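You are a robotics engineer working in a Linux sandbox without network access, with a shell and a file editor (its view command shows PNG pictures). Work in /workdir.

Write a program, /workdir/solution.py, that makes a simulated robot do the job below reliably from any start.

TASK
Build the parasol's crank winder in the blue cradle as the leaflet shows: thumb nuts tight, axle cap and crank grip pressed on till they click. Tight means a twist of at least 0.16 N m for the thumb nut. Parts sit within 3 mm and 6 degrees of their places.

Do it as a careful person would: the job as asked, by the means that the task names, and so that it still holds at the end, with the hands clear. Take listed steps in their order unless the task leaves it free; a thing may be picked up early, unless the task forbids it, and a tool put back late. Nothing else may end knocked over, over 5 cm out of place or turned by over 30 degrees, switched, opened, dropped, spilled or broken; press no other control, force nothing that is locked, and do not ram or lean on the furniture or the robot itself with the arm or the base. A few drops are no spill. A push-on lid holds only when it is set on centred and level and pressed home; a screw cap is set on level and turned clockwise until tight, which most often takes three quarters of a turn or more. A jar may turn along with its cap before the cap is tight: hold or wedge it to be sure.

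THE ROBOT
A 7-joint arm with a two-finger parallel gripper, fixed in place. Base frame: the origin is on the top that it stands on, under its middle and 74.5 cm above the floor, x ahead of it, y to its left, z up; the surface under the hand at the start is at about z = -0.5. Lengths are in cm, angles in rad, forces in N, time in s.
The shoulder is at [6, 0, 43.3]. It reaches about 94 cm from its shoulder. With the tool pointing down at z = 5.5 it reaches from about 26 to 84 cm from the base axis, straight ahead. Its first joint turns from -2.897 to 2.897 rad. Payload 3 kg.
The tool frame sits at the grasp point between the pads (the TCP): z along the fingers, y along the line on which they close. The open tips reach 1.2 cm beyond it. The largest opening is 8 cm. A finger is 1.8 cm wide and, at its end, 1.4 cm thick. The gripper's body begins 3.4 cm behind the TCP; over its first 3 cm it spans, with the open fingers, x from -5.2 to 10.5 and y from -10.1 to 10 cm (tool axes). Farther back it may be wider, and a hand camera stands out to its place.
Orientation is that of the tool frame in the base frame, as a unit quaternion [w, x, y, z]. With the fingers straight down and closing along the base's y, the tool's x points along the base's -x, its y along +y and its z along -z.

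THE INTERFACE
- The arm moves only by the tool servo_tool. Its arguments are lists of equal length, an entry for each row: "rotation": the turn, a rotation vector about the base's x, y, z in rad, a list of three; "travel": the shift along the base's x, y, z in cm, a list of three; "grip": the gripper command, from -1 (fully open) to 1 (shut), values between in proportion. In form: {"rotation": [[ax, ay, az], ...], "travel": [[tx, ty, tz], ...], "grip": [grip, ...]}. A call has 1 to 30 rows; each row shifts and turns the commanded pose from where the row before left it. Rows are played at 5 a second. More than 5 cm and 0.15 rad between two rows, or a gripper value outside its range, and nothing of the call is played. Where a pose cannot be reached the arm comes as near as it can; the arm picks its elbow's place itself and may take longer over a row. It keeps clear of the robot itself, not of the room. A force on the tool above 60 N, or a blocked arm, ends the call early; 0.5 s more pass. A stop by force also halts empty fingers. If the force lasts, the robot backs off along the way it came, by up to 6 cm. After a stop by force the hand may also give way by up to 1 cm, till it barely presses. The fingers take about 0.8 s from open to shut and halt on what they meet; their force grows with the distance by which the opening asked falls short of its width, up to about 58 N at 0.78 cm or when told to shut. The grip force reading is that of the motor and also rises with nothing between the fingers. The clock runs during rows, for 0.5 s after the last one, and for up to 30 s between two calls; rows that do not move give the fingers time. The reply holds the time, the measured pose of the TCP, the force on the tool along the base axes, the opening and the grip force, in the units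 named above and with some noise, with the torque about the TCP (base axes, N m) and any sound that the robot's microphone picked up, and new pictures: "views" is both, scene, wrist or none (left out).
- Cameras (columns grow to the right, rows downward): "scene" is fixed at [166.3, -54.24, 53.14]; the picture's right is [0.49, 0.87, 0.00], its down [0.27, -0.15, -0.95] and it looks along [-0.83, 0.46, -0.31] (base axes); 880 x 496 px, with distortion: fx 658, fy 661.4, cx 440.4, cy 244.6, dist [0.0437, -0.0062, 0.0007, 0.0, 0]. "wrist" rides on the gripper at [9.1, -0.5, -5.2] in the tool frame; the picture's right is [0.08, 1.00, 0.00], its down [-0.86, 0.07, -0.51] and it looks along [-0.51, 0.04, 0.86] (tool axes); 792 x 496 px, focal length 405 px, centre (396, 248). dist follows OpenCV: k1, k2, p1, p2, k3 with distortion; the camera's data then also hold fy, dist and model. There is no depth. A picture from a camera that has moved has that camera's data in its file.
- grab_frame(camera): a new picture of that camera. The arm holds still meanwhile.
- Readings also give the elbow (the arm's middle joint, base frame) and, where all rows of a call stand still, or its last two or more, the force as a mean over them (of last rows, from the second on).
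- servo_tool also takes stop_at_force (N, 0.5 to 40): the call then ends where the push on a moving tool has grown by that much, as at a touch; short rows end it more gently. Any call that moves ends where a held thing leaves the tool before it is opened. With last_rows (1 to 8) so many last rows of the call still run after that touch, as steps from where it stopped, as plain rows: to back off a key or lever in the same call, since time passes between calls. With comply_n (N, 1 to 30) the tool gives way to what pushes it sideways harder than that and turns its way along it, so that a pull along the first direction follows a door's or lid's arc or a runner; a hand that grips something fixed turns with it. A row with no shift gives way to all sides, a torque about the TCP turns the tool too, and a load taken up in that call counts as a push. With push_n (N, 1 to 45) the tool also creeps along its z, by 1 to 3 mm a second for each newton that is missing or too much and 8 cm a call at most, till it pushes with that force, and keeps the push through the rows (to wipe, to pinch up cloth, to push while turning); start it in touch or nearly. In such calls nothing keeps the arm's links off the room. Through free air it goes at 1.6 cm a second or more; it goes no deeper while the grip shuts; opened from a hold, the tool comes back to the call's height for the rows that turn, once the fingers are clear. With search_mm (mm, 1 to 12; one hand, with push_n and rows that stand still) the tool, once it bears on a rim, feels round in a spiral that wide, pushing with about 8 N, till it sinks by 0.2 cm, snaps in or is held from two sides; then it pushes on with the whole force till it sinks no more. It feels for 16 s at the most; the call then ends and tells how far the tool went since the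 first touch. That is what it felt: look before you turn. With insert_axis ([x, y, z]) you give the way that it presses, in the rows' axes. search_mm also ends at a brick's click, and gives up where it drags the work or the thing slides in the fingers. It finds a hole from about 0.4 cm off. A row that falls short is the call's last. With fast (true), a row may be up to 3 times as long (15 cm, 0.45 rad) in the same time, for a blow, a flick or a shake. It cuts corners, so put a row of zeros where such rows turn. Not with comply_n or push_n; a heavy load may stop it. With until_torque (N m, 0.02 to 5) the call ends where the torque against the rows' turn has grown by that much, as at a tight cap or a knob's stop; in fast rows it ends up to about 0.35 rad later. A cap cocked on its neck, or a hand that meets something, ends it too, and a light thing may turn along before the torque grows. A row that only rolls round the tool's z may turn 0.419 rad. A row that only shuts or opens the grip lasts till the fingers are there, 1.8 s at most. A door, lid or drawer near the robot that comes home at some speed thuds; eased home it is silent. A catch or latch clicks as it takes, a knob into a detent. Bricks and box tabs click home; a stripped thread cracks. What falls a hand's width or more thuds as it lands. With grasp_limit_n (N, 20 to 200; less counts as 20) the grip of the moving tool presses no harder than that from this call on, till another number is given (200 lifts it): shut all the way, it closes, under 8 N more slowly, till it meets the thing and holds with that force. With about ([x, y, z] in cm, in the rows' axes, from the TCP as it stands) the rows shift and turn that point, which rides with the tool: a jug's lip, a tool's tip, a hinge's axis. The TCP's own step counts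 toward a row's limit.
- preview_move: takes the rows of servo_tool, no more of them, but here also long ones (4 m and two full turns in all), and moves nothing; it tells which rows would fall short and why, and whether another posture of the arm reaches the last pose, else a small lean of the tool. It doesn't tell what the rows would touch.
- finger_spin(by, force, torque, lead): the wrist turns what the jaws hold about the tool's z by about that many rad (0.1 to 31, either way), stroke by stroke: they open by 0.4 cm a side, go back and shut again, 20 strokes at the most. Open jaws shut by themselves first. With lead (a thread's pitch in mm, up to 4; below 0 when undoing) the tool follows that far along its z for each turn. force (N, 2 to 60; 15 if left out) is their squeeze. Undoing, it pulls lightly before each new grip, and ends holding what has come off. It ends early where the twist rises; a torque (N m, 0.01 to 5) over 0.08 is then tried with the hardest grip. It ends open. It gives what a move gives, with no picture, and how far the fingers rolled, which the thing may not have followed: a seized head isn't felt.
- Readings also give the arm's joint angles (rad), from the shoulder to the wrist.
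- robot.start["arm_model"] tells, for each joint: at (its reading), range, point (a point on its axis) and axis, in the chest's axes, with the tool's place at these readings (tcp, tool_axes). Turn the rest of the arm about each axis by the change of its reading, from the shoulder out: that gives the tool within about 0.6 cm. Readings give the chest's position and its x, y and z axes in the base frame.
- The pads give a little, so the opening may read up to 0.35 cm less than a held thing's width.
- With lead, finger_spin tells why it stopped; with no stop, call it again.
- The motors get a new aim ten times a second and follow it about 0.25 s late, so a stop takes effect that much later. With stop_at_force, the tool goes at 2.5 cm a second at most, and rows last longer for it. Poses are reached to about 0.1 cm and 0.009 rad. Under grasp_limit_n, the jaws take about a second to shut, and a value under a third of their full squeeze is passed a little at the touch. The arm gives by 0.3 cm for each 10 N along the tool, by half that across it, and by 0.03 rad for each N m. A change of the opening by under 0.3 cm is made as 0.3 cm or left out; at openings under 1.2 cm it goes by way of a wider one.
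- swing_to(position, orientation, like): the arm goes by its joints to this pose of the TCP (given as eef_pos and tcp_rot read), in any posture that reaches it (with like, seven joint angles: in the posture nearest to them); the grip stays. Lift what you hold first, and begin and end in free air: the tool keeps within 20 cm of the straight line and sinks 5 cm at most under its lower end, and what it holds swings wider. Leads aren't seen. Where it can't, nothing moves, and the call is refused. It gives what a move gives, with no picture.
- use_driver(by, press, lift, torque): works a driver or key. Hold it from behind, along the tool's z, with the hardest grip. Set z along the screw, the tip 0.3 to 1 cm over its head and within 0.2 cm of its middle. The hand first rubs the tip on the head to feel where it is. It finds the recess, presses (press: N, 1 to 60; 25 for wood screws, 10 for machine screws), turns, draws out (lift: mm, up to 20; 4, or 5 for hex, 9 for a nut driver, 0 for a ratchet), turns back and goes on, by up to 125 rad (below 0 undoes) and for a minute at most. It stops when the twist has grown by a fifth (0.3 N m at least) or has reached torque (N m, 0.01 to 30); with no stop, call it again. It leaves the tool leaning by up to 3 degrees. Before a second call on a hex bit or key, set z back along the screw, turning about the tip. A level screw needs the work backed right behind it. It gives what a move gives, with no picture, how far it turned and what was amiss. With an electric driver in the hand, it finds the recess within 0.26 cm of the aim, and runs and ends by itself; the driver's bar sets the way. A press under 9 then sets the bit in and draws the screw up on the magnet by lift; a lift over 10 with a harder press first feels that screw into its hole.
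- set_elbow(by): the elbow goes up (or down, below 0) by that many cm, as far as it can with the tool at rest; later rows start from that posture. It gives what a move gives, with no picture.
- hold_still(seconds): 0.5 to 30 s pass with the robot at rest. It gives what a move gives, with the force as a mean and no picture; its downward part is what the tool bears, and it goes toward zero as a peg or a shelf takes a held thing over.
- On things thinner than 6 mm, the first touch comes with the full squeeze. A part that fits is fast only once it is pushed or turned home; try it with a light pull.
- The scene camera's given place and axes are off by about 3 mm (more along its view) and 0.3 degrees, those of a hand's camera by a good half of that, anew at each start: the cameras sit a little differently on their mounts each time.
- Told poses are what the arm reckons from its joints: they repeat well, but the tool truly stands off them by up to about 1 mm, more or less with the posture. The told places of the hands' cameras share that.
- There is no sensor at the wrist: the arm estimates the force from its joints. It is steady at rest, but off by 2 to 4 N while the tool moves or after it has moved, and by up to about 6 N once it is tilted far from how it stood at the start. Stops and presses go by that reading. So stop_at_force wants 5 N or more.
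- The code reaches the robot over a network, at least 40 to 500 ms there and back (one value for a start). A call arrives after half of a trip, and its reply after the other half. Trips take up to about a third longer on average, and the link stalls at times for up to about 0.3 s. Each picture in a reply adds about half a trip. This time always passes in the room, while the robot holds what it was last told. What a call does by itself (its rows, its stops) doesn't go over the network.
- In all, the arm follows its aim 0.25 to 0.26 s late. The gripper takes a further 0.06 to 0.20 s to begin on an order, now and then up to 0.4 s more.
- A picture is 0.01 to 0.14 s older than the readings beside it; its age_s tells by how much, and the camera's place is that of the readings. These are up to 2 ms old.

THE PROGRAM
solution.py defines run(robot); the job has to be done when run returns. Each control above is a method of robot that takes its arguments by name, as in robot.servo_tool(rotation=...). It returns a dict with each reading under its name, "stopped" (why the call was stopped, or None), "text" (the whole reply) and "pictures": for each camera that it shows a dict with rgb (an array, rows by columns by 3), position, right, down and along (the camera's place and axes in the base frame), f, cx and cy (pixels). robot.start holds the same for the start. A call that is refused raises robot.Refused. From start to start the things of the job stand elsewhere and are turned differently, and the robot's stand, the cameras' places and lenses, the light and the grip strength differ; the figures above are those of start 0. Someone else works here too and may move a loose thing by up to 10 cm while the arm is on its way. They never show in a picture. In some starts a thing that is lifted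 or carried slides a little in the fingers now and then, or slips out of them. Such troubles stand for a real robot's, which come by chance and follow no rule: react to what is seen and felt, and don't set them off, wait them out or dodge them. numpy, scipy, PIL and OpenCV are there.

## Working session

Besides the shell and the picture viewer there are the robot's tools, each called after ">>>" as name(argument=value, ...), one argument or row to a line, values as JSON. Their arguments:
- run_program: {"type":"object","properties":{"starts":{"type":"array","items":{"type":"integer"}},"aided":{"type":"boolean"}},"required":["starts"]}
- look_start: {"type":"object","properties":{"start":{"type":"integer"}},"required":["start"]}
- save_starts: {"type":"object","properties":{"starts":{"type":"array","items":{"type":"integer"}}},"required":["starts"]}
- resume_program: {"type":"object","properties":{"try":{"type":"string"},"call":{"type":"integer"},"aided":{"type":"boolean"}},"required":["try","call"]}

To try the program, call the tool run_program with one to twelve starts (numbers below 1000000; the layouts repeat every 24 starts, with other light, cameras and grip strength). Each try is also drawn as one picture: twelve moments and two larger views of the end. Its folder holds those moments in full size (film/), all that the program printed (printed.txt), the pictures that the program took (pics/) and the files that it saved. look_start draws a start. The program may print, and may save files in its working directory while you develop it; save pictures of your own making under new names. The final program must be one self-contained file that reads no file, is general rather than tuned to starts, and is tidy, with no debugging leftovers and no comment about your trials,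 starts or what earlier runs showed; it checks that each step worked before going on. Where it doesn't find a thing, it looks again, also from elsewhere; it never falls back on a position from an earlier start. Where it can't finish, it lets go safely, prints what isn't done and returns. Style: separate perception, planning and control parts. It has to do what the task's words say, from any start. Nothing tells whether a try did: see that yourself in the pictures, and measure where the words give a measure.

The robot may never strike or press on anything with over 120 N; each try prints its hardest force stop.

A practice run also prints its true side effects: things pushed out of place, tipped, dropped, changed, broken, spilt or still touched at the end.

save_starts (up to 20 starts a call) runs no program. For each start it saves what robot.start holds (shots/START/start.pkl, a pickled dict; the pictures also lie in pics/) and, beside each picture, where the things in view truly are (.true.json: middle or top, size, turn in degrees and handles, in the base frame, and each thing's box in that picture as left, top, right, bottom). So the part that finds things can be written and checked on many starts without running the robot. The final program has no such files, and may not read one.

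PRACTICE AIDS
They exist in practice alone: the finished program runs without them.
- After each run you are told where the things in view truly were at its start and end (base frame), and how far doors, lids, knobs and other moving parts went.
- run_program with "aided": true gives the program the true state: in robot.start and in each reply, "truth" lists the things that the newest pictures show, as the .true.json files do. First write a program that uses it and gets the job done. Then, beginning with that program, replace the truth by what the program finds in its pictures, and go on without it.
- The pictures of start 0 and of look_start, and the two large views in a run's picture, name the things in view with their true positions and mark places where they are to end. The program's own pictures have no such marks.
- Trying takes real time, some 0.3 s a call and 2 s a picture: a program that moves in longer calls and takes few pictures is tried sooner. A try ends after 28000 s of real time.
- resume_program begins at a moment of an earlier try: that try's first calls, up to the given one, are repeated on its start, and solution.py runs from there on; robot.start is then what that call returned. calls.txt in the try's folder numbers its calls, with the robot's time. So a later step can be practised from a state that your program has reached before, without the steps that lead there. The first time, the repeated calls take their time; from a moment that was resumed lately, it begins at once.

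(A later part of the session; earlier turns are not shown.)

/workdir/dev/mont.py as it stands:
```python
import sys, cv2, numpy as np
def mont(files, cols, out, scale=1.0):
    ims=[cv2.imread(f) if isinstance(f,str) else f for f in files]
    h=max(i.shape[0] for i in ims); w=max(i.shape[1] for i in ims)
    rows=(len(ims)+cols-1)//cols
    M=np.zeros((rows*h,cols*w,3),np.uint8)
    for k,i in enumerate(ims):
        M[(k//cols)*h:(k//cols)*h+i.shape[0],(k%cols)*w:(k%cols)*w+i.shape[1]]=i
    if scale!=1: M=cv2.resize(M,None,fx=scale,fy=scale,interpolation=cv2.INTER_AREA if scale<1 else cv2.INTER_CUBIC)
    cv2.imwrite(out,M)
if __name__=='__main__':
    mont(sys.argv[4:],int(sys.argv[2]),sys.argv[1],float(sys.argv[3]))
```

```bash
cd /workdir && cat src/f_grasp.py
```

```text
# ======================================================================================
# Planning: the leaflet's steps, and how to hold each part
# ======================================================================================

PAD_MIDDLE, PAD_HALF, PAD_ROUNDING = 0.33, 0.44, 0.44
FULL_OPENING = 8.0
ALL_ROUND = range(0, 180, 15)
TILTS = np.arange(-49, 50, 7) * DEG
UPRIGHT = 14 * DEG


class Pinch:
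    """Where the pads hold an upright part: the point between their tips, and the ways (degrees) they may close."""

    def __init__(self, width, tips, yaws=ALL_ROUND):
        self.width, self.tips, self.yaws = width, tips, yaws

    def on(self, body):
        return [(body(self.tips), body.pose.yaw + yaw * DEG, self.width * body.scale) for yaw in self.yaws]


def any_pinches(body, cell=0.1):
    """All level pinches (tips, yaw, width) on a body however it lies: where its two sides bear opposite each other."""
    points = body(body.shape.skin)
    along = body.pose.R[:, 0] if abs(body.pose.axis[2]) > 0.95 else body.pose.axis
    for yaw in np.arctan2(along[1], along[0]) + np.array(ALL_ROUND) * DEG:
        frame = Pose.at(*body.middle[:2], body.lowest, yaw) @ Pose.at(y=-body.radius - 1)
        local = frame.inv(points)
        cells = tuple(np.maximum(np.round(local[:, 1:] / cell), 0).astype(int).T)
        sides = np.full((2, cells[0].max() + 10, cells[1].max() + 10), -99, np.float32)
        np.maximum.at(sides[0], cells, local[:, 0])
        np.maximum.at(sides[1], cells, -local[:, 0])
        front, back = (cv2.dilate(side, disc(1.0 / cell)) for side in sides)
        opposed = cv2.dilate(sum(cv2.dilate(side, disc(1)) for side in sides), disc(0.5 / cell))
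        firm = (opposed > 0.3) & (opposed > front + back - 0.08)
        depth = ndimage.distance_transform_edt(firm) * (np.arange(firm.shape[1]) * cell >= 1.0)
        for _ in range(5):
            i, j = np.unravel_index(np.argmax(depth), depth.shape)
            if depth[i, j] > 0:
                tips = frame([(front[i, j] - back[i, j]) / 2, i * cell, j * cell - pad_depth(UP)])
                yield tips, yaw, front[i, j] + back[i, j]
                depth[max(i - 3, 0):i + 4, max(j - 3, 0):j + 4] = 0


def pad_depth(way):
    """How far a pad reaches from its middle in a direction given in the tool frame."""
    return PAD_HALF * (abs(way[0]) + abs(way[2])) + PAD_ROUNDING


class Grasp:
    """A hold on a part: the tool's pose in the part's frame, the width between the pads, and their room."""

    def __init__(self, hold, width, room, cost):
        self.hold, self.width, self.cost = hold, width, cost
        self.opening = min(width + 2 * room, FULL_OPENING)


def hover_over(tool, body):
    """The tool drawn back until its tips are clear of what lies between them."""
    points = tool.inv(body(body.shape.bulk))
    return tool @ Pose.at(z=min(points[np.abs(points[:, 0]) < 1.5, 2].min(initial=0) - 2.2, -2.5))


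class Step:
    """One step of the leaflet: a part and its seat on an earlier one, its host.

    The part meets its guide `entry` above the seat; one that is screwed or pressed on comes to rest `short` of it.
    """

    def __init__(self, name, shape, host, seat, entry, *pinches, short=0.0):
        self.name, self.shape, self.host, self.seat = name, shape, host, np.array(seat)
        self.entry, self.pinches, self.short = entry, pinches, short
        self.slender = shape in (AXLE, GRIP)  # better taken lying than stood up on the table

    def ways_down(self):
        """Directions in the part that may point down as it is put aside, and how awkwardly each leaves it."""
        shape, downs, costs = self.shape, [], []
        corners = shape.edges[:, 0] - shape.bulk.mean(0)
        for rest in shape.rests:
            spins = shape.folds or 36
            too_wide = np.ptp(corners @ np.cross(rest.R[2], UP)) > FULL_OPENING - 1.5 and not self.slender
            cost = 8 * abs(angle_between(rest.axis, UP) - self.slender * np.pi / 2) + 8 * too_wide
            for spin, lean in itertools.product(range(spins), np.array([0, 10, 20, 40, 60, 74]) * DEG):
                down = rotation(UP * 2 * np.pi * spin / spins) @ -rest.R[2]
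                leaning = cone(down, lean, 16 if lean else 1)
                if lean:  # only to those sides from which it sinks back
                    farther = cone(down, lean + min(0.3 * lean, 8 * DEG), 16)
                    leaning = leaning[(corners @ farther.T).max(0) > (corners @ leaning.T).max(0)]
                downs.extend(leaning)
                costs.extend([cost + 10 * lean + 2 * min(lean, 20 * DEG)] * len(leaning))
        return np.array(downs), np.array(costs)


STEPS = [
    Step("case", CASE, CRADLE, (0, 0, PLATE_TOP), 1.15, *[Pinch(5.6, (x, 0, 0.2), [90]) for x in (0, -0.7, 0.7, -1.3)]),
    Step("lower bush", BUSH, CASE, (*AXLE_AT, 0.6), 0.8, Pinch(2.5, (0, 0, 0.95)), short=0.7),
    Step("axle", AXLE, CASE, (*AXLE_AT, 0.6), 1.4, Pinch(1.04, (0, 0, 4.6), [0, 60, 120])),
    Step("spool", SPOOL, CASE, (*AXLE_AT, 2.0), 6.8, Pinch(4.0, (0, 0, 0.15))),
    Step("ratchet wheel", RATCHET, CASE, (*AXLE_AT, 3.6), 5.2, Pinch(2.2, (0, 0, 0.78))),
    Step("pawl", PAWL, CASE, (*PAWL_AT, 3.61), 1.15, Pinch(2.75, (0, -0.615, 0.2), [90])),
    Step("hood", HOOD, CASE, (0, 0, 1.4), 7.4, Pinch(5.6, (0, 0, 2.5), [90])),
    Step("first thumb nut", NUT, CASE, (*STUDS_AT[0], 5.4), 1.1, Pinch(2.2, (0, 0, 0.2)), short=0.6),
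    Step("second thumb nut", NUT, CASE, (*STUDS_AT[1], 5.4), 1.1, Pinch(2.2, (0, 0, 0.2)), short=0.6),
    Step("upper bush", BUSH, HOOD, (*AXLE_AT, 4.1), 3.3, Pinch(2.5, (0, 0, 0.95)), short=0.7),
    Step("crank arm", CRANK, HOOD, (*AXLE_AT, 5.5), 1.9, Pinch(2.51, (0, 0, 0.15), [90])),
    Step("axle cap", CAP, HOOD, (*AXLE_AT, 6.5), 0.9, Pinch(2.0, (0, 0, 0.3)), short=0.3),
    Step("crank grip", GRIP, CRANK, (CRANK_THROW, 0, 1.0), 1.8, Pinch(2.38, (0, 0, 1.9)), short=0.3),
]


class GraspPlanner(Planner):
    """Chooses how to hold a part so that it can be both taken and put down."""

    def rate(self, poses, relief, opening):
        """A cost for how tight these tool poses are, in reach and in room; infinite where they can't be taken."""
        slack, clearance = self.assess(poses, relief, hand_points(opening))
        return 2 * (1 - slack.min()) ** 2 + 0.15 / clearance.min() if clearance.min() > 0 else np.inf

    def grasps(self, body, relief, pinches=None):
        """The grasps that can take a body where it lies, best first: these pinches along its axis, or else any."""
        lean = rotation(turn_between(UP, body.pose.axis if pinches else UP))
        pinches, tilts = (any_pinches(body), TILTS) if pinches is None else (pinches, [0])
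        itself, weight, found = Relief(relief.table, [body]), body(body.shape.bulk.mean(0)), []
        for (tips, yaw, width), flip, tilt in itertools.product(pinches, (0, np.pi), tilts):
            axes = lean @ rotation(heading(yaw) * tilt) @ pointing_down(yaw + flip + np.pi / 2)
            tool = Pose(axes, tips + UP * pad_depth(axes[2])) @ Pose.at(z=-PAD_MIDDLE)
            if width > FULL_OPENING - 0.6 or not itself.clearance(tool(hand_points(width + 1.4))):
                continue
            for room in (0.7, 0.35):
                cost = self.rate([tool, hover_over(tool, body), tool.shifted(3 * UP)], relief, width + 2 * room)
                if cost < np.inf:
                    cost += 2 * tilt ** 2 + 0.2 / room + 0.4 * np.linalg.norm(tool([0, 0, PAD_MIDDLE]) - weight)
                    found.append(Grasp(body.pose.inv @ tool, width, room, cost))
                    break
        return sorted(found, key=lambda grasp: grasp.cost)

    def fittings(self, step, body, seat, relief):
        """Grasps that take a part straight to its seat, each with the part's pose there, best first."""
        if body.tilt < UPRIGHT:
            grasps = self.grasps(body, relief, [place for pinch in step.pinches for place in pinch.on(body)])
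        else:
            grasps = self.grasps(body, relief) if step.slender else []
        turns, found = step.shape.folds or 24, []
        for grasp in grasps:
            slant = angle_between(grasp.hold.axis, -UP)
            for goal in [seat @ Pose.at(yaw=2 * np.pi * k / turns) for k in range(turns) if slant < 57 * DEG]:
                tool = goal @ grasp.hold
                drop = self.drop(step, tool, relief, grasp.width)
                way_down = [tool.shifted(UP * z) for z in (step.entry + 2, drop + min(step.short, 0.3) + 0.1)]
                cost = self.rate(way_down, relief, grasp.width + 0.8)
                found.append((grasp.cost + cost + drop + 4 * slant ** 2, grasp, goal))
        return [(grasp, goal) for cost, grasp, goal in sorted(found, key=lambda option: option[0]) if cost < np.inf]

    def drop(self, step, tool, relief, width):
        """How far above its seat a part that slides down the axle must be let go, for the hand to touch nothing."""
        if step.entry < 5:
            return 0.0
        heights = np.arange(0, 4, 0.1)
        clear = relief.clearance(tool(hand_points(width + 0.8)) + (heights[:, None, None] - 0.1) * UP) > 0
        return float(heights[np.argmax(clear)])

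    def free_spots(self, body, ground, relief):
        """Roomy places in easy reach, best first, within the patch of table outlined by `ground`."""
        outline = ConvexHull(ground[:, :2]).equations
        marks = [np.arange(low, high, 2.0) for low, high in zip(ground.min(0)[:2], ground.max(0)[:2])]
        spots = np.array([(x, y, relief.table) for x, y in itertools.product(*marks)])
        spots = spots[(spots[:, :2] @ outline[:, :2].T + outline[:, 2]).max(1) < -body.radius / 2]
        room = np.zeros(len(spots))
        for radius in np.arange(0, body.radius + 10, 2.0):
            circle = np.c_[ring(radius, 36), np.full(36, 0.5 + max(0, radius - body.radius - 3))]
            room += (room == radius) * 2 * (relief.clearance(spots[:, None] + circle) >= 2)
        radius = np.linalg.norm((spots - self.kinematics.shoulder)[:, :2], axis=1)
        handy = np.clip(radius, 56 if body.tilt > 0.2 else 38, 66)
        cost = np.linalg.norm(spots - body.middle, axis=1) / 10 + np.abs(radius - handy) - room
        cost[room < body.radius / 2] = np.inf
        if body.tilt < 0.1:  # an upright part is moved only because its place is bad
            cost[np.linalg.norm((spots - body.middle)[:, :2], axis=1) < 5] += 10
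        while np.isfinite(cost.min(initial=np.inf)):
            yield spots[np.argmin(cost)]
            cost[np.linalg.norm(spots - spots[np.argmin(cost)], axis=1) < 7] = np.inf

    def settings_down(self, step, body, seat, grasps, ground, relief):
        """Grasps, each with a pose on the table, that leave a part more upright or easier to get at, best first."""
        downs, awkwardness = step.ways_down()
        corners = body.shape.edges[:, 0] * body.scale
        depths, options = (corners[ConvexHull(corners).vertices] @ downs.T).max(0), []
        for grasp in grasps:
            hand = grasp.hold(hand_points(grasp.width + 1))
            fall = np.maximum((hand[ConvexHull(hand).vertices] @ downs.T).max(0) + 0.08 - depths, 0)
            _, sideways, ahead = (downs @ grasp.hold.R).T
            costs = grasp.cost + awkwardness + 6 * fall + 6 * np.abs(sideways) + 1 - ahead
            costs[(ahead < np.cos(56 * DEG)) | (fall > 0.7)] = np.inf
            k = np.argmin(costs)
            axes = rotation(turn_between(downs[k], -UP))
            place = [*(-body.scale * axes @ body.shape.middle)[:2], depths[k] + fall[k]]
            options.append((costs[k], grasp, Pose(axes, place)))
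        spots = list(itertools.islice(self.free_spots(body, ground, relief), 6))
        second_best = []
        for cost, grasp, pose in sorted(options, key=lambda option: option[0])[:80]:
            for goal in self.placings(body.moved_to(pose), grasp, spots, relief) if cost < np.inf else ():
                if self.fittings(step, body.moved_to(goal), seat, relief):
                    yield grasp, goal
                else:
                    second_best.append((grasp, goal))
            if len(second_best) > 10:
                break
        yield from second_best

    def placings(self, body, grasp, spots, relief):
        """For each spot where there is room, the handiest way to turn a held part there."""
        for spot in spots:
            # its top should point to the robot, unless it lies on its head
            away = heading(self.kinematics.polar(spot)[0]) * (1 if body.tilt < 140 * DEG else -2)
            goals = [Pose.at(*spot, yaw) @ body.pose for yaw in np.arange(0, 360, 20) * DEG]
            goals = [goal for goal in goals if relief.clearance(body.moved_to(goal)(body.shape.bulk) + 0.2 * UP) >= 1]
            costs = [self.rate([(goal @ grasp.hold).shifted(UP * z) for z in (0, 6)], relief, grasp.width + 1)
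                     + 3 * goal.axis @ away for goal in goals]
            if min(costs, default=np.inf) < np.inf:
                yield goals[np.argmin(costs)]
```

```bash
cd /workdir && dev/brief 47
```

```text
## 047_start267
 axle S 149: [82 p35] measure .35 .41 moved [. .01 .01] tilt .03 low .45
[90 p37] held .60 303 [.14 .01 -.] r[. -2.5 -.3]
 hood S 306: hood: a move ended early (out of reach)
 crank's turn S 651: The winder is built.
  call 366 heard: snap;  call 400 heard: snap;
## 047_start270
 crank's turn S 665: The winder is built.
  call 370 heard: snap;  call 408 heard: snap;
## 047_start272
 crank grip S 717: [443 p115] measure .69 .69 moved [.15 -.27 -.03] tilt 83.40 low .01
[449 p117] held .48 241 [.07 -.02 -.02] r[. -2.1 .7]
[470 p119] host CRANK .60 386 [.05 -.17 .09] r[-3.9 .2 1.1]
 crank's turn S 761: The winder is built.
  call 423 heard: snap;  call 465 heard: snap;
## 047_start277
[23 p20] search Search CRANK None
[44 p32] search Search CRANK None
 case S 106: [58 p36] held .41 1370 [.01 -. -.] r[.1 -.2 -.3]
 pawl S 292: [162 p65] forget PAWL
pawl: something has moved
 pawl S 303: [168 p68] search Search PAWL .57 [36.19 6.87 .01] r[-. . -3.1]
[168 p68] search Search CRANK .50 [19.66 17.03 1.31] r[-88.4 17.5 -8.]
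 hood S 348: [213 p80] host CASE .35 373 [.05 -. .03] r[. -. .]
 crank arm S 548: [330 p100] measure .11 .13 moved [-4.86 1.4 -.01] tilt 89.98 low -.00
[330 p100] forget CRANK
crank arm: it is not where it was seen
 crank arm S 554: [334 p103] search Search CRANK None
[334 p103] search FallenSearch CRANK .36 [20.89 4.64 12.78] r[95.1 107.1 37.2]
[337 p105] measure .38 .45 moved [-1.81 -1.55 -1.12] tilt 142.05 low 8.81
crank arm: the fingers can't get at it
 crank arm S 571: [339 p107] measure .27 .32 moved [.61 -.28 .01] tilt 136.93 low 9.00
[339 p107] forget CRANK
crank arm: it is not where it was seen
 crank arm S 577: [343 p110] search Search CRANK None
[343 p110] search FallenSearch CRANK None
[354 p117] search Search CRANK None
[360 p121] search FallenSearch CRANK .46 [44.65 12.69 1.7] r[120.7 54.9 28.6]
crank arm: the fingers can't get at it
 crank arm S 631: crank arm: the fingers can't get at it
 crank arm S 637: crank arm: the fingers can't get at it
 crank arm S 643: crank arm: the fingers can't get at it
 crank arm S 649: crank arm: the fingers can't get at it
 crank arm S 655: crank arm: the fingers can't get at it
 crank arm S 662: crank arm: the fingers can't get at it
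Stopped: gave up on the crank arm. Not fitted: ['crank arm', 'axle cap', 'crank grip']

## 047_start279
[27 p22] search Search RATCHET .40 [58.37 14.13 -.25] r[-.1 -.1 46.2]
 axle S 157: [89 p36] measure .37 .44 moved [-.03 .05 .07] tilt .06 low .44
[97 p38] held .58 299 [.09 -.01 .01] r[. -2.1 -1.8]
 first thumb nut S 344: [225 p71] twirled .75 12
[244 p71] tighten 1.04 .13
 second thumb nut S 496: [313 p80] tighten .66 .18
 axle cap S 671: axle cap: no clear route was found
 axle cap S 691: axle cap: no clear route was found
 axle cap S 694: axle cap: no clear route was found
 axle cap S 697: axle cap: no clear route was found
 axle cap S 700: axle cap: no clear route was found
 axle cap S 703: axle cap: no clear route was found
 axle cap S 706: axle cap: no clear route was found
 axle cap S 709: axle cap: no clear route was found
 axle cap S 712: axle cap: no clear route was found
 axle cap S 715: axle cap: no clear route was found
Stopped: gave up on the axle cap. Not fitted: ['axle cap', 'crank grip']
 withdrawal S 718: withdrawal: no clear route was found
 withdrawal S 721: withdrawal: no clear route was found
 withdrawal S 724: withdrawal: no clear route was found
 withdrawal S 727: withdrawal: no clear route was found
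 withdrawal S 730: withdrawal: no clear route was found
 withdrawal S 733: withdrawal: no clear route was found
 withdrawal S 736: withdrawal: no clear route was found
 withdrawal S 739: withdrawal: no clear route was found
 withdrawal S 742: withdrawal: no clear route was found
 withdrawal S 745: withdrawal: no clear route was found

## 047_start281
 case S 64: [36 p24] held .57 1404 [-.06 -. .63] r[-.1 .6 -.1]
 second thumb nut S 443: [287 p82] twirled .42 12
[301 p82] tighten .29 .16
 crank's turn S 722: The winder is built.
  call 413 heard: snap;  call 442 heard: snap;
```

```bash
cd /workdir && ls runs/047_start277 runs/047_start277/film; grep -n "crank arm" -A6 runs/047_start277/log.txt | cut -c1-220 | sed -n 1,60p
```

```text
runs/047_start277:
calls.pkl
calls.txt
calls_log.txt
film
film.png
log.txt
pics
printed.txt
solution.py
state_106.txt
state_144.txt
state_195.txt
state_227.txt
state_262.txt
state_292.txt
state_303.txt
state_348.txt
state_388.txt
state_442.txt
state_502.txt
state_548.txt
state_554.txt
state_571.txt
state_577.txt
state_631.txt
state_637.txt
state_643.txt
state_649.txt
state_655.txt
state_662.txt
state_669.txt

runs/047_start277/film:
00_0s.png
01_35s.png
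02_74s.png
03_146s.png
04_220s.png
05_304s.png
06_374s.png
07_514s.png
08_711s.png
09_875s.png
10_1023s.png
11_1138s.png
129:[328 p98] ===== crank arm STATE 548
130-[330 p100] measure 0.11 0.13 moved [-4.86  1.4  -0.01] tilt 89.98 low -0.00
131-[330 p100] forget CRANK
132:crank arm: it is not where it was seen
133:[330 p100] ===== crank arm STATE 554
134-[334 p103] search Search CRANK None
135-[334 p103] search FallenSearch CRANK 0.36 [20.89  4.64 12.78] r[ 95.1 107.1  37.2]
136-[337 p105] measure 0.38 0.45 moved [-1.81 -1.55 -1.12] tilt 142.05 low 8.81
137:crank arm: the fingers can't get at it
138:[337 p105] ===== crank arm STATE 571
139-[339 p107] measure 0.27 0.32 moved [ 0.61 -0.28  0.01] tilt 136.93 low 9.00
140-[339 p107] forget CRANK
141:crank arm: it is not where it was seen
142:[339 p107] ===== crank arm STATE 577
143-[343 p110] search Search CRANK None
144-[343 p110] search FallenSearch CRANK None
145-[354 p117] search Search CRANK None
146-[360 p121] search FallenSearch CRANK 0.46 [44.65 12.69  1.7 ] r[120.7  54.9  28.6]
147-[362 p123] measure 0.46 0.54 moved [ 0.06 -0.    0.07] tilt 127.66 low -0.01
148:crank arm: the fingers can't get at it
149:[362 p123] ===== crank arm STATE 631
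150-[364 p125] measure 0.52 0.61 moved [ 0.01  0.02 -0.04] tilt 127.54 low -0.06
151:crank arm: the fingers can't get at it
152:[364 p125] ===== crank arm STATE 637
153-[366 p127] measure 0.51 0.60 moved [-0.   -0.01  0.02] tilt 127.49 low -0.03
154:crank arm: the fingers can't get at it
155:[366 p127] ===== crank arm STATE 643
156-[368 p129] measure 0.50 0.59 moved [-0.01  0.03 -0.04] tilt 127.35 low -0.08
157:crank arm: the fingers can't get at it
158:[368 p129] ===== crank arm STATE 649
159-[370 p131] measure 0.54 0.63 moved [-0.03 -0.02  0.07] tilt 129.02 low 0.01
160:crank arm: the fingers can't get at it
161:[370 p131] ===== crank arm STATE 655
162-[373 p133] measure 0.53 0.63 moved [-0.01 -0.01  0.03] tilt 128.86 low 0.05
163:crank arm: the fingers can't get at it
164:[373 p133] ===== crank arm STATE 662
165-[376 p135] measure 0.44 0.52 moved [ 0.01  0.   -0.02] tilt 129.41 low -0.02
166:crank arm: the fingers can't get at it
167:Stopped: gave up on the crank arm. Not fitted: ['crank arm', 'axle cap', 'crank grip']
168-[376 p135] ===== withdrawal STATE 669
169-real 1166 cpu 189 pics 135 mem 681
```

```bash
cd /workdir && cat dev/off.py; cat dev/v35.py; cat dev/v30.py; cat dev/v26.py; cat dev/ed.py
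```

```text
from lib import *
SHAPES=dict(CASE=CASE,HOOD=HOOD,BLOCK=BLOCK,BUSH=BUSH,CAP=CAP,PAWL=PAWL,SPOOL=SPOOL,GRIP=GRIP,NUT=NUT,RATCHET=RATCHET,CRANK=CRANK,AXLE=AXLE,CRADLE=CRADLE,LEAFLET=LEAFLET)
def nm(b): return [k for k,v in SHAPES.items() if v is b.shape][0]
def pp(p): return '%s r%s'%(p.t.round(3),(rotation_vector(p.R)/DEG).round(1))
def state(run,n):
    st=eval(open(f'/workdir/runs/{run}/state_{n}.txt').read()); s=Scene(); d=lambda e:Body(SHAPES[e[0]],Pose(rotation(e[1]),e[2]),e[3])
    s.cradle,s.leaflet,s.loose,s.built=d(st['cradle']),d(st['leaflet']),[d(e) for e in st['loose']],[d(e) for e in st['built']]
    m=Mount(); m.error=Pose(rotation(st['mount'][0]),st['mount'][1]); return s,m,st['held'] and d(st['held'])
from off import *
for run,n,sh in (('046_start246',582,CAP),('046_start248',None,PAWL),('044_start133',498,CAP),('043_start5',None,NUT),('044_start18',627,CAP)):
    import glob
    n=n or min(int(f.split('_')[-1][:-4]) for f in glob.glob(f'/workdir/runs/{run}/state_*'))
    s,m,_=state(run,n); C=calls(run); P=GraspPlanner(C[0][2]); del C; K=P.kinematics
    b=min([b for b in s.loose if b.shape is sh],key=lambda b:K.polar(b.middle)[1]); rel=Relief(s.table,s.bodies([b])); G=P.grasps(b,rel)
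    print(run,b.middle,len(G)); seen=set()
    for g in G:
        T=b.pose@g.hold; sl,B=K.solve([T]); B=B[0]-[6,0,0]; d=np.hypot(B[:,0],B[:,1]).reshape(4,5); u=K.unroll(T)
        key=(round(u[3]/DEG/5),round(u[4]/DEG))
        if key in seen: continue
        seen.add(key)
        if len(seen)<4 or d.min()>top+0.2: print('  cost %.2f slack %.2f turn %.0f lean %s'%(g.cost,sl[0],u[3]/DEG,(u[4:]/DEG).round()),d.min(0).round(1),B[10:15,2].round())
        top=d.min() if len(seen)==1 else max(top,d.min())
from off import *
run='043_start17'
s,m,_=state(run,63); C=calls(run); P=GraspPlanner(C[0][2]); rel=Relief(s.table,s.bodies())
st=eval(open(f'/workdir/runs/{run}/state_63.txt').read()); aim=Pose(rotation(st['aim'][0]),st['aim'][1])
W,_=views_of(run,m,pick=[20]); cam=W[0].tool.inv@W[0].told
b=Body(CASE,Pose.at(53.27,61.81,-0.05,174*DEG),s.scale); hull=hand_points(8)
print(pp(s.leaflet.pose))
for p in itertools.islice(P.viewpoints(b.middle,12+1.2*b.radius,cam,rel,hull,np.arctan2(aim.R[1,0],aim.R[0,0]),lowest=6),8):
    t=time.time(); r=list(P.routes(aim,p,rel,hull)); print(p.t,len(r),time.time()-t)
from off import *
run=sys.argv[1]; name=sys.argv[2]; last=None; k=0; p=0
for n,kw,r in calls(run):
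    k+=('eef_pos' in r and n!='start'); p+=n=='grab_frame'
    for t in r.get('truth') or []:
        if name in t['name'] and (t['centre'],t['yaw'])!=last: last=(t['centre'],t['yaw']); print('call',k,'pic',p,t['name'],last,t['tilt'])
        elif name in t['name'] and len(sys.argv)>3: print(k,end=' ')
def edit(path,*pairs):
    path=path if path[0]=='/' else '/workdir/'+path; s=open(path).read()
    for a,b in pairs:
        if isinstance(a,tuple):
            i=s.index(a[0]); j=s.index(a[1],i) if a[1] else len(s); s=s[:i]+b+s[j:]
        else:
            assert s.count(a)==1,(path,a,s.count(a)); s=s.replace(a,b)
    open(path,'w').write(s)
```

```bash
cd /workdir && cat dev/lib.py; ls runs/047_start277/pics | sed -n '238,256p'; cat src/b_parts.py
```

```text
import glob as _g, sys, pickle, json, time
for _f in sorted(_g.glob('/workdir/src/*.py')):
    exec(compile(open(_f).read(),_f,'exec'))
sys.path.insert(0,'/workdir/dev')
from mont import mont
np.set_printoptions(suppress=True,precision=3,linewidth=200)
def overlay(view,bodies,size=400,others=(),zoom=1.15,centre=None,half=None,flip=True,dots=True):
    b=bodies[0]; c=view.project(b.middle if centre is None else centre); h=half or max(20,b.radius/view.pixel_size(b.middle)*zoom)
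    k=size/(2*h); M=np.array([[k,0,size/2-k*c[0]],[0,k,size/2-k*c[1]]])
    im=cv2.warpAffine(view.rgb[...,::-1],M,(size,size),flags=cv2.INTER_CUBIC); im=(255*(im/255.)**0.7).astype(np.uint8)
    for b in bodies if dots else []:
        ct=Contour(b,view,[o for o in [*bodies,*others] if o is not b],spacing=max(1.5,5/k))
        if len(ct)==0: continue
        off,w=ct.match(3,0.6)
        for p,ww in zip(ct.pixels@M[:,:2].T+M[:,2],w):
            cv2.circle(im,tuple(np.round(p*16).astype(int)),12,(0,255,255) if ww>0.4 else (255,0,255),-1,cv2.LINE_AA,4)
    return np.ascontiguousarray(im[::-1,::-1]) if flip else im
def label(im,t): cv2.putText(im,t,(3,14),0,0.45,(255,255,255),1,cv2.LINE_AA); return im
def shot(s):
    d=pickle.load(open(f'/workdir/shots/{s}/start.pkl','rb'))
    t=json.load(open(f'/workdir/shots/{s}/pics/000_scene.true.json'))['things']; return d,t
def calls(run):
    L=pickle.load(open(f'/workdir/runs/{run}/calls.pkl','rb'))
    return L
def views_of(run,mount=None,pick=None):
    """wrist views (and scene views) of a recorded run"""
    mount=mount or Mount(); W=[]; S=[]; n=0
    for name,kw,r in calls(run):
        if 'eef_pos' in r:
            q=r['tcp_rot']; T=Pose(Rotation.from_quat([*q[1:],q[0]]).as_matrix(),r['eef_pos']); op=r['opening']
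        if name!='grab_frame': continue
        n+=1
        if pick is not None and n not in pick: continue
        p=dict(r['pictures'][kw['camera']]); p['rgb']=cv2.imdecode(p['rgb'],1)
        if kw['camera']=='wrist':
            v=View(p,mount,T,[Body(jaws(round(op,1)),T)]); W.append(v)
        else: v=View(p,Mount()); S.append(v)
        v.truth=r.get('truth'); v.n=n
    return W,S
663_wrist.png
666_wrist.json
666_wrist.png
669_wrist.json
669_wrist.png
672_wrist.json
672_wrist.png
677_wrist.json
677_wrist.png
681_wrist.json
681_wrist.png
684_wrist.json
684_wrist.png
687_wrist.json
687_wrist.png
690_wrist.json
690_wrist.png
693_wrist.json
693_wrist.png
# ======================================================================================
# Drawings of the parts, at nominal size; each stands on z = 0 as it does in the winder
# ======================================================================================

PLATE_TOP = 0.8
AXLE_AT, PAWL_AT, STUDS_AT = (-0.6, 0.0), (3.0, 0.9), ((-5.6, 0.0), (5.6, 0.0))
CRANK_THROW = 5.2
BLOCK_FLOOR, AXLE_PIVOT = 0.4 * UP, 1.1 * UP  # where the axle stands in its block, and what it leans about there
LEAFLET_LEAN = 30 * DEG


def arc(radius, start, end, at=(0, 0), count=36):
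    angles = np.linspace(start, end, count)
    return np.c_[np.cos(angles), np.sin(angles)] * radius + at


def bore(radius, mouth, z0, z1, at=(0, 0)):
    return lathe([(radius, z0), (radius, z1 - mouth + radius), (mouth, z1)], at, hole=True)


def socket(radius, depth):
    return lathe([(radius + 0.12, 0), (radius, 0.12), (radius, depth)], hole=True)


def pin(radius, z0, z1, at=(0, 0)):
    return lathe([(radius, z0), (radius, z1 - 0.1), (radius - 0.1, z1)], at)


def hex_hole(height):
    return hexagon([(1.1, 0), (1.1, height)], hole=True)


def slab(x, y, height, bevel=0.09):
    return Solid([(rectangle(d - x, x - d, d - y, y - d), z) for d, z in ((bevel, 0), (0, bevel), (0, height))])


def cradle_stop(x0, x1, y0, y1, ramp):
    """A block whose inner side slopes back by `ramp` (x, y) toward its top."""
    foot, top = rectangle(x0, x1, y0, y1), rectangle(x0 + ramp[0], x1, y0 + ramp[1], y1)
    return [Solid([(side * foot, PLATE_TOP), (side * foot, 1.52), (side * top, 1.95)]) for side in (1, -1)]


def leaflet_panel(x0, x1, up0, up1, proud=0.02, steps=2):
    """A rectangle on the leaflet, given across and up its leaning face."""
    return Solid([(rectangle(x0, x1, y, y + 0.1), 0.45 + up * np.cos(LEAFLET_LEAN))
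                  for up in np.linspace(up0, up1, steps) for y in [up * np.sin(LEAFLET_LEAN) - proud]])


@lru_cache(maxsize=8)
def jaws(opening):
    """The gripper's fingers at an opening, in the tool frame."""
    tip = [(0.875, -0.65)] + [(0.435 + 0.44 * np.cos(a), 0.67 + 0.44 * np.sin(a)) for a in np.arange(5) * 20 * DEG]
    pieces = [[(rectangle(-x, x, y0, y1), z) for x, z in tip] for y0, y1 in ((0.02, 0.975), (0.975, 1.47))]
    pieces.append([(rectangle(-1.13, 1.13, 1.89, 2.69), -2.7), (rectangle(-0.88, 0.88, 0.85, 1.6), -0.65)])
    return Shape(*[Solid([(side * (outline + (0, opening / 2)), z) for outline, z in piece])
                   for piece in pieces for side in (1, -1)])


CRADLE = Shape(
    slab(9.5, 5.49, PLATE_TOP),
    *cradle_stop(3.92, 5.7, 2.88, 3.66, (0, 0.28)), *cradle_stop(-5.7, -3.92, 2.88, 3.66, (0, 0.28)),
    *cradle_stop(6.88, 7.66, -1.39, 1.39, (0.28, 0)),
    *[lathe([(0.39, PLATE_TOP), (0.39, PLATE_TOP + 0.1)], (x, y)) for x in (-8.62, 8.62) for y in (-4.61, 4.61)],
    folds=2, paint="blue")
CASE = Shape(
    slab(6.8, 2.8, 1.4), prism(rectangle(-6.49, 6.49, -2.49, 2.49), 0.6, 1.4, hole=True),
    lathe([(1.35, 0.6), (1.35, 1.4)], AXLE_AT), bore(0.925, 1.045, 0.6, 1.4, AXLE_AT),
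    *[lathe([(0.555, 0.6), (0.555, 5.1)], at) for at in STUDS_AT], *[pin(0.295, 5.1, 6.5, at) for at in STUDS_AT],
    prism(rectangle(2.12, 4.09, -1.1, 1.79), 0.6, 3.61), pin(0.295, 3.61, 4.76, PAWL_AT),
    *[lathe([(0.17, 3.61), (0.17, 4.19)], (x, -0.7)) for x in (2.4, 3.6)],
    paint="green")
HOOD = Shape(
    prism(rectangle(-6.8, 6.8, -2.8, 2.8), 0, 4.0), prism(rectangle(-6.5, 6.5, -2.5, 2.5), 0, 3.7, hole=True),
    lathe([(1.395, 4.0), (1.395, 4.9)], AXLE_AT), bore(0.92, 1.04, 3.7, 4.9, AXLE_AT),
    *[lathe([(0.39, 3.7), (0.39, 4.0)], at, hole=True) for at in STUDS_AT],
    prism([(1.5, -0.28), (2.85, -0.28), (2.85, -0.91), (4.1, 0), (2.85, 0.91), (2.85, 0.28), (1.5, 0.28)], 3.8, 4.01),
    paint="green")
BUSH = Shape(
    lathe([(0.78, 0), (0.9, 0.12), (0.9, 0.8), (1.25, 0.8), (1.25, 1.4)]), bore(0.635, 0.735, 0, 1.4),
    folds=0, paint="brass")
AXLE = Shape(hexagon([(1.04, 0), (1.04, 6.98), (0.84, 7.15)]), pin(0.4, 7.1, 8.2), folds=6, paint="pale")
BLOCK = Shape(
    prism(rectangle(-3, 3, -2.5, 2.5), 0, 2.6), lathe([(0.68, 0.4), (0.68, 2.6)], hole=True),
    folds=2, reversible=True, paint="wood")
SPOOL = Shape(
    lathe([(2.0, 0), (2.0, 0.25), (1.85, 0.25), (1.85, 1.35), (2.0, 1.35), (2.0, 1.6)]), hex_hole(1.6),
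    folds=6, reversible=True, paint="black")
RATCHET = Shape(
    prism([r * heading((30 * k + lead) * DEG)[:2] for k in range(12) for r, lead in ((1.805, -3), (1.515, 0))], 0, 0.7),
    lathe([(1.1, 0.7), (1.1, 1.3)]), hex_hole(1.3), folds=6, paint="pale")
PAWL = Shape(
    prism(np.r_[arc(0.76, -1.2, np.pi + 1.2), [(-0.275, -1.99), (0.275, -1.99)]], 0, 1.1),
    prism([(-1.84, 0.09), (-1.84, -0.09), (-0.6, -0.43), (-0.6, 0.43)], 0, 0.68), bore(0.325, 0.45, 0, 1.1),
    paint="red")
NUT = Shape(
    lathe([(1.05, 0), (1.11, 0.06), (1.11, 1.23), (1.04, 1.3)]), bore(0.33, 0.455, 0, 1.3),
    folds=0, reversible=True, paint="black")
CRANK = Shape(
    prism(np.r_[arc(1.255, 0.66, 2 * np.pi - 0.66), arc(0.7, -np.pi / 2, np.pi / 2, (5.23, 0), 12)], 0, 1.0),
    pin(0.35, 1.0, 2.8, (CRANK_THROW, 0)), hex_hole(1.0), paint="pale")
CAP = Shape(lathe([(0.97, 0), (1.0, 0.03), (1.0, 1.16), (0.69, 1.48)]), socket(0.41, 1.0), folds=0, paint="red")
GRIP = Shape(
    lathe([(0.79, 0), (0.89, 0.1), (0.915, 1.75), (1.19, 2.65), (1.19, 3.1), (0.79, 3.5)]),
    socket(0.36, 1.9), folds=0, paint="black")
LEAFLET = Shape(
    leaflet_panel(-20.03, 20.03, 0, 28.65, proud=0, steps=30),
    leaflet_panel(8.2, 18.56, 1.33, 7.32), leaflet_panel(9.7, 17.08, 2.83, 5.81), cell=0.2)
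```

```bash
cd /workdir && cat src/d_find.py; cd dev && python3 v26.py 047_start277 "crank arm"
```

```text
# ======================================================================================
# Perception: finding things on the table
# ======================================================================================

TABLE_GUESS = -0.5
LYING, LEANING = leeway(height=0.06, tilt=0.005), leeway(height=0.5, tilt=0.2)


def best_fit(guesses, views, freedom, others=(), **options):
    return max((Fit(guess, views, freedom, others, **options) for guess in guesses), key=lambda fit: fit.support)


def pin_down(guesses, views, span, others=(), freedom=LYING):
    """The best fit among guesses that may be off by `span` and by a few degrees."""
    if span > 1:
        guesses, span = [body for _, body in sweep(guesses, views, span, others, keep=4, slack=3)], 0.5
    shape = guesses[0].shape
    turns = np.array([-1, 0, 1]) * min(0.12 / shape.radius, 0.1)
    guesses = [body.moved_to(body.pose.turned(UP * turn, about=body.middle)) for body in guesses for turn in turns]
    return best_fit([body for _, body in sweep(guesses, views, span, others)], views, freedom, others)


def all_turns(shape, scale, rests, at, step=0.35):
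    """A body at a place in each of these rests, turned all round by steps of about so many cm at its rim."""
    bodies = []
    for rest in rests:
        folds = shape.folds if abs(rest.axis[2]) > 0.99 else 1
        count = int(np.clip(2 * np.pi * shape.radius / step, 24, 90) / folds) if folds else 1
        bodies += [Body(shape, Pose.at(*at, yaw) @ Pose(rest.R, rest.t * scale), scale)
                   for yaw in np.linspace(0, 2 * np.pi / max(folds, 1), count, endpoint=False)]
    return bodies


def measure(body, views, others, rounds=3):
    """The best fit to close pictures of a thing that lies about where this body does, on whichever face."""
    at, span = (*body.middle[:2], body.lowest), 0.8 + 0.2 * body.radius
    fit = max((pin_down(all_turns(body.shape, body.scale, [rest], at), views, span, others, LYING)
               for rest in body.shape.rests), key=lambda fit: fit.score + 0.03 * (fit.body.tilt < 0.1))
    leaning = pin_down([body, fit.body], views, 0.5, others, LEANING)
    fit = leaning if leaning.score > fit.score + 0.06 else fit
    if rounds > 1 and flat_distance(fit.body.middle, body.middle) > 0.7 * span:
        return max(fit, measure(fit.body, views, others, rounds - 1), key=lambda fit: fit.score)
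    return fit


def measure_axle(block, views, others):
    """The best fit of the axle in its block, where it may lean to any side."""
    guesses = [axle.moved_to(axle.pose.turned(turn_between(UP, way), about=axle(AXLE_PIVOT)))
               for axle in all_turns(AXLE, block.scale, AXLE.rests[:1], block(BLOCK_FLOOR))
               for way in [UP, *cone(UP, 9 * DEG, 24)]]
    return pin_down(guesses, views, 0.2, others, leeway(shift=0.1, height=0.06, tilt=0.02))


def measure_held(body, view, others):
    """The fit of a part between the fingers, where it may have slid or swung."""
    axes, pads = view.tool.R, view.tool([0, 0, 0.4])
    options = dict(axes=axes, tolerances=(5, 3, 2, 1.2, 0.8, 0.6))
    fit = Fit(body, [view], [0.1, 0.05, 0.05, 0.01, 0.03, 0.05, 0.005], others, **options)
    swung = [body.moved_to(body.pose.turned(axes[:, 1] * angle * abs(angle), pads).shifted(-0.5 * UP))
             for angle in np.linspace(-0.72, 0.72, 25)]
    guesses = [guess for _, guess in sweep(swung, [view], 1.2, others, keep=5, slack=3, along=axes.T[::2], close=True)]
    slid = best_fit(guesses, [view], [0.3, 0.05, 0.3, 0.02, 0.1, 0.1, 1e-5], others, **options)
    return slid if slid.support > max(fit.support + 0.1, 0.3) else fit


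def seat_camera(views, sideways):
    """Shifts the wrist camera's seat until the fingers show where they are; gives the shift (tool frame)."""
    across = (-0.3, 0, 0.3) if sideways else (0,)
    shifts = []
    for view in views:
        fingers = view.blockers[0]
        guesses = [fingers.moved_to(view.tool @ Pose(t=shift))
                   for shift in itertools.product(across, across, (-0.3, -0.15, 0, 0.15, 0.3))]
        fit = best_fit(guesses, [view], leeway(shift=0.3 if sideways else 0.03, height=0.3, turn=0),
                       axes=view.tool.R, tolerances=(5, 3, 2, 1, 0.7))
        shifts.append(-view.tool.inv(fit.body.pose.t))
    shift = np.median(shifts, axis=0)
    view.mount.error = view.mount.error @ Pose(t=view.pose.R.T @ view.tool.R @ shift)
    return shift


def blue_patches(view, height):
    """The blue patches of a picture as rectangles at a height: pose, length and width, the largest first."""
    _, labels, stats, _ = cv2.connectedComponentsWithStats(view.paints["blue"])
    for k in np.argsort(-stats[1:, cv2.CC_STAT_AREA])[:5] + 1:
        points = view.at_height(np.argwhere(labels == k)[:, ::-1], height)
        (x, y), (a, b), angle = cv2.minAreaRect(points[:, :2].astype(np.float32))
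        yield Pose.at(x, y, height - PLATE_TOP, (angle + 90 * (a < b)) * DEG), max(a, b), min(a, b)


def find_cradle(views, table):
    """The cradle, which also gives the table's height and the size of all parts; None if it isn't seen."""
    size = CRADLE.high - CRADLE.low
    guesses = [Body(CRADLE, pose, length / size[0] - 0.01)
               for view in views for rise in (-0.6, 0, 0.6)
               for pose, length, width in blue_patches(view, table + rise + PLATE_TOP)
               if abs(length / size[0] - 1) < 0.2 and abs(width / size[1] - length / size[0]) < 0.12]
    if not guesses:
        return None
    guesses = [body for _, body in sweep(guesses, views, 0.6, keep=5)]
    fit = best_fit(guesses, views, leeway(height=1.0, size=0.05), tolerances=(4, 3, 2, 1.5, 1, 0.8))
    return fit.body if fit.support > 0.3 else None


def calibrate(cradle, views):
    """Refines the wrist camera's seat and the cradle together, from views all round it."""
    cradle = Fit(cradle, views, leeway(height=0.5, size=0.05), mount=views[0].mount).body
    shift = seat_camera(views, sideways=False)
    return Fit(cradle.moved_to(cradle.pose.shifted(-UP * shift[2])), views, leeway(height=0.5, size=0.05),
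               mount=views[0].mount, tolerances=(1, 0.6, 0.6)).body


def find_leaflet(views, cradle):
    """The leaflet, which stands facing one long side of the cradle; None if it isn't seen."""
    guesses = [Body(LEAFLET, cradle.pose @ Pose.at(yaw=side + yaw) @ Pose.at(x, y), size)
               for side in (0, np.pi) for yaw in np.arange(-18, 19, 4) * DEG
               for x in (-9, -3, 3, 9) for y in (16, 22) for size in (0.95, 1.02, 1.09, 1.16)]
    guesses = [body for _, body in sweep(guesses, views, 4, keep=8, slack=5)]
    fit = best_fit(guesses, views, leeway(shift=3, size=0.1), tolerances=(8, 6, 4, 3, 2, 1.5, 1))
    return fit.body if fit.support > 0.35 else None


def refine_leaflet(leaflet, views):
    return Fit(leaflet, views, leeway(height=1, size=0.05), tolerances=(5, 3, 2, 1)).body


class Scene:
    """What is known of the table: the fixed things, the loose parts, and those already built in."""

    def __init__(self):
        self.cradle = self.leaflet = None
        self.loose, self.built = [], []
        self.mirages = []  # bodies that are known not to be there

    @property
    def table(self):
        return self.cradle.pose.t[2] if self.cradle else TABLE_GUESS

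    @property
    def scale(self):
        return self.cradle.scale

    def bodies(self, but=()):
        return [b for b in (self.cradle, self.leaflet, *self.loose, *self.built) if b and b not in but]

    def fixed(self, shape):
        return next(body for body in (self.cradle, *self.built) if body.shape is shape)

    def table_outline(self):
        """Points that are surely on the table, whose edges run about along the leaflet's, judged by what is on it."""
        points = self.leaflet.pose.inv([np.zeros(3), *[body.middle for body in self.bodies()]])
        low, high = points.min(0), points.max(0)
        corners = [(side, depth + 0.08 * abs(side - across), 0)
                   for across, depth, _ in points for side in (0.9 * low[0], 0.9 * high[0])]
        return list(self.leaflet.pose([*points, *corners]))

    def admits(self, body):
        """Whether a body could be there: not inside known ones, nor where it was looked for in vain."""
        points = body(body.shape.bulk)
        return (sum(other.shape.holds(other.local(points)).mean() for other in self.around(body)) < 0.15
                and all(np.linalg.norm(m.middle - body.middle) > 1.5 for m in self.mirages if m.shape is body.shape))

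    def replace(self, old, new):
        self.cradle = new if old is self.cradle else self.cradle
        self.loose, self.built = ([new if b is old else b for b in bodies] for bodies in (self.loose, self.built))
        return new

    def around(self, body):
        """The other bodies that may hide a part of this one."""
        return [b for b in self.bodies([body]) if flat_distance(b.middle, body.middle) < b.radius + body.radius + 8]


class Search:
    """Finds things that lie on the table: paint tells where to look, edges tell what lies there."""

    CELL = 0.25
    HEIGHTS = (0.6,)

    def __init__(self, views, scene, centre, reach, possible):
        self.views, self.scene, self.possible = views, scene, possible
        marks = np.arange(-reach, reach, self.CELL)
        z, x, y = np.meshgrid(scene.table + np.array(self.HEIGHTS), centre[0] + marks, centre[1] + marks, indexing="ij")
        self.grid = np.stack([x, y, z], -1).reshape(-1, len(marks), 3)
        self.pixels = [view.project(self.grid).astype(np.float32) for view in views]
        self.weights = [np.float32(np.minimum(40 / np.linalg.norm(self.grid - view.pose.t, axis=2), 1.5) ** 3)
                        for view in views]

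    def ignored(self, shape):
        """The bodies whose pixels say nothing about where the shape is."""
        return self.scene.bodies()

    def spots(self, shape, count):
        """The places, best first, where most views show the shape's paint."""
        votes, weights = 0, 0.15
        for view, pixels, weight in zip(self.views, self.pixels, self.weights):
            free = 1 - view.covered_by([*self.ignored(shape), *view.blockers])
            weight = weight * cv2.remap(free, pixels, None, cv2.INTER_NEAREST)
            votes += weight * cv2.remap(view.paints[shape.paint], pixels, None, cv2.INTER_LINEAR) / 255
            weights += weight
        width, votes = min(shape.high[:2] - shape.low[:2]) / self.CELL, votes / weights
        votes = cv2.GaussianBlur(votes, (0, 0), 0.3 * width) - 0.6 * cv2.GaussianBlur(votes, (0, 0), width)
        layers, apart = votes.reshape(len(self.HEIGHTS), -1, votes.shape[1]), int(1.5 * width)
        peaks = votes == ndimage.maximum_filter(layers, (3, apart, apart)).reshape(votes.shape)
        peaks &= (votes > 0.08) & self.possible(self.grid)
        return self.grid[peaks][np.argsort(-votes[peaks])[:count]]

    def sightings(self, shape, count):
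        """For each likely spot: the spot, the nearest views that show it, and the bodies round it."""
        known = self.scene.bodies()
        for spot in self.spots(shape, count):
            views = [view for view in self.views if view.shows(spot, [*known, *view.blockers])[0]
                     and view.frames(view.project(spot), 0.6 * shape.radius / view.pixel_size(spot))]
            if views:
                yield (spot, sorted(views, key=lambda view: view.pixel_size(spot))[:4],
                       [body for body in known if flat_distance(body.middle, spot) < body.radius + 8])

    def fits(self, shape):
        sightings = list(self.sightings(shape, 8))
        for rests, (spot, views, near) in itertools.product((shape.rests[:1], shape.rests[1:]), sightings):
            guesses = all_turns(shape, self.scene.scale, rests, (*spot[:2], self.scene.table))
            yield pin_down(guesses, views, 0.2 + 0.85 * shape.radius, near)

    def find(self, shape, least=0.34, sure=0.47):
        """The best fit of a shape where nothing is known to be, or None."""
        found = None
        for fit in self.fits(shape):
            score = fit.score * (1 if len(fit.views) > 1 else 0.8)
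            if score > least and self.possible(fit.body.middle) and self.scene.admits(fit.body):
                least, found = score, fit
            if least >= sure:
                break
        return found


class FallenSearch(Search):
    """Finds a thing that has come to lie on or against others."""

    HEIGHTS = (0.8, 1.6, 2.4, 3.4, 4.6, 5.8, 7.0, 8.4, 10.0)

    def ignored(self, shape):
        return [body for body in self.scene.bodies() if body.shape.paint in (shape.paint, None)]

    def fits(self, shape):
        for spot, views, near in self.sightings(shape, 4):
            if not near:
                continue
            guesses = [body.moved_to(body.pose.shifted(spot - body.middle))
                       for body in all_turns(shape, self.scene.scale, shape.leanings, spot, step=1.2)]
            guesses = [body for _, body in sweep(guesses, views[:1], 0.7 * shape.radius, near, keep=60, slack=3)]
            sight = unit(spot - views[0].pose.t)
            guesses = [body for _, body in sweep(guesses, views, 2.5, near, keep=12, slack=3, along=[sight])]
            yield max((Fit(body, views, LEANING, near, tolerances=(6, 4, 3, 2, 1.2, 0.8, 0.6)) for body in guesses),
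                      key=lambda fit: fit.score)
call 0 pic 0 crank arm ([47.8, 14.1, 0.8], 57.0) 134
call 77 pic 41 crank arm ([47.2, 14.1, 0.8], 50.0) 130
```

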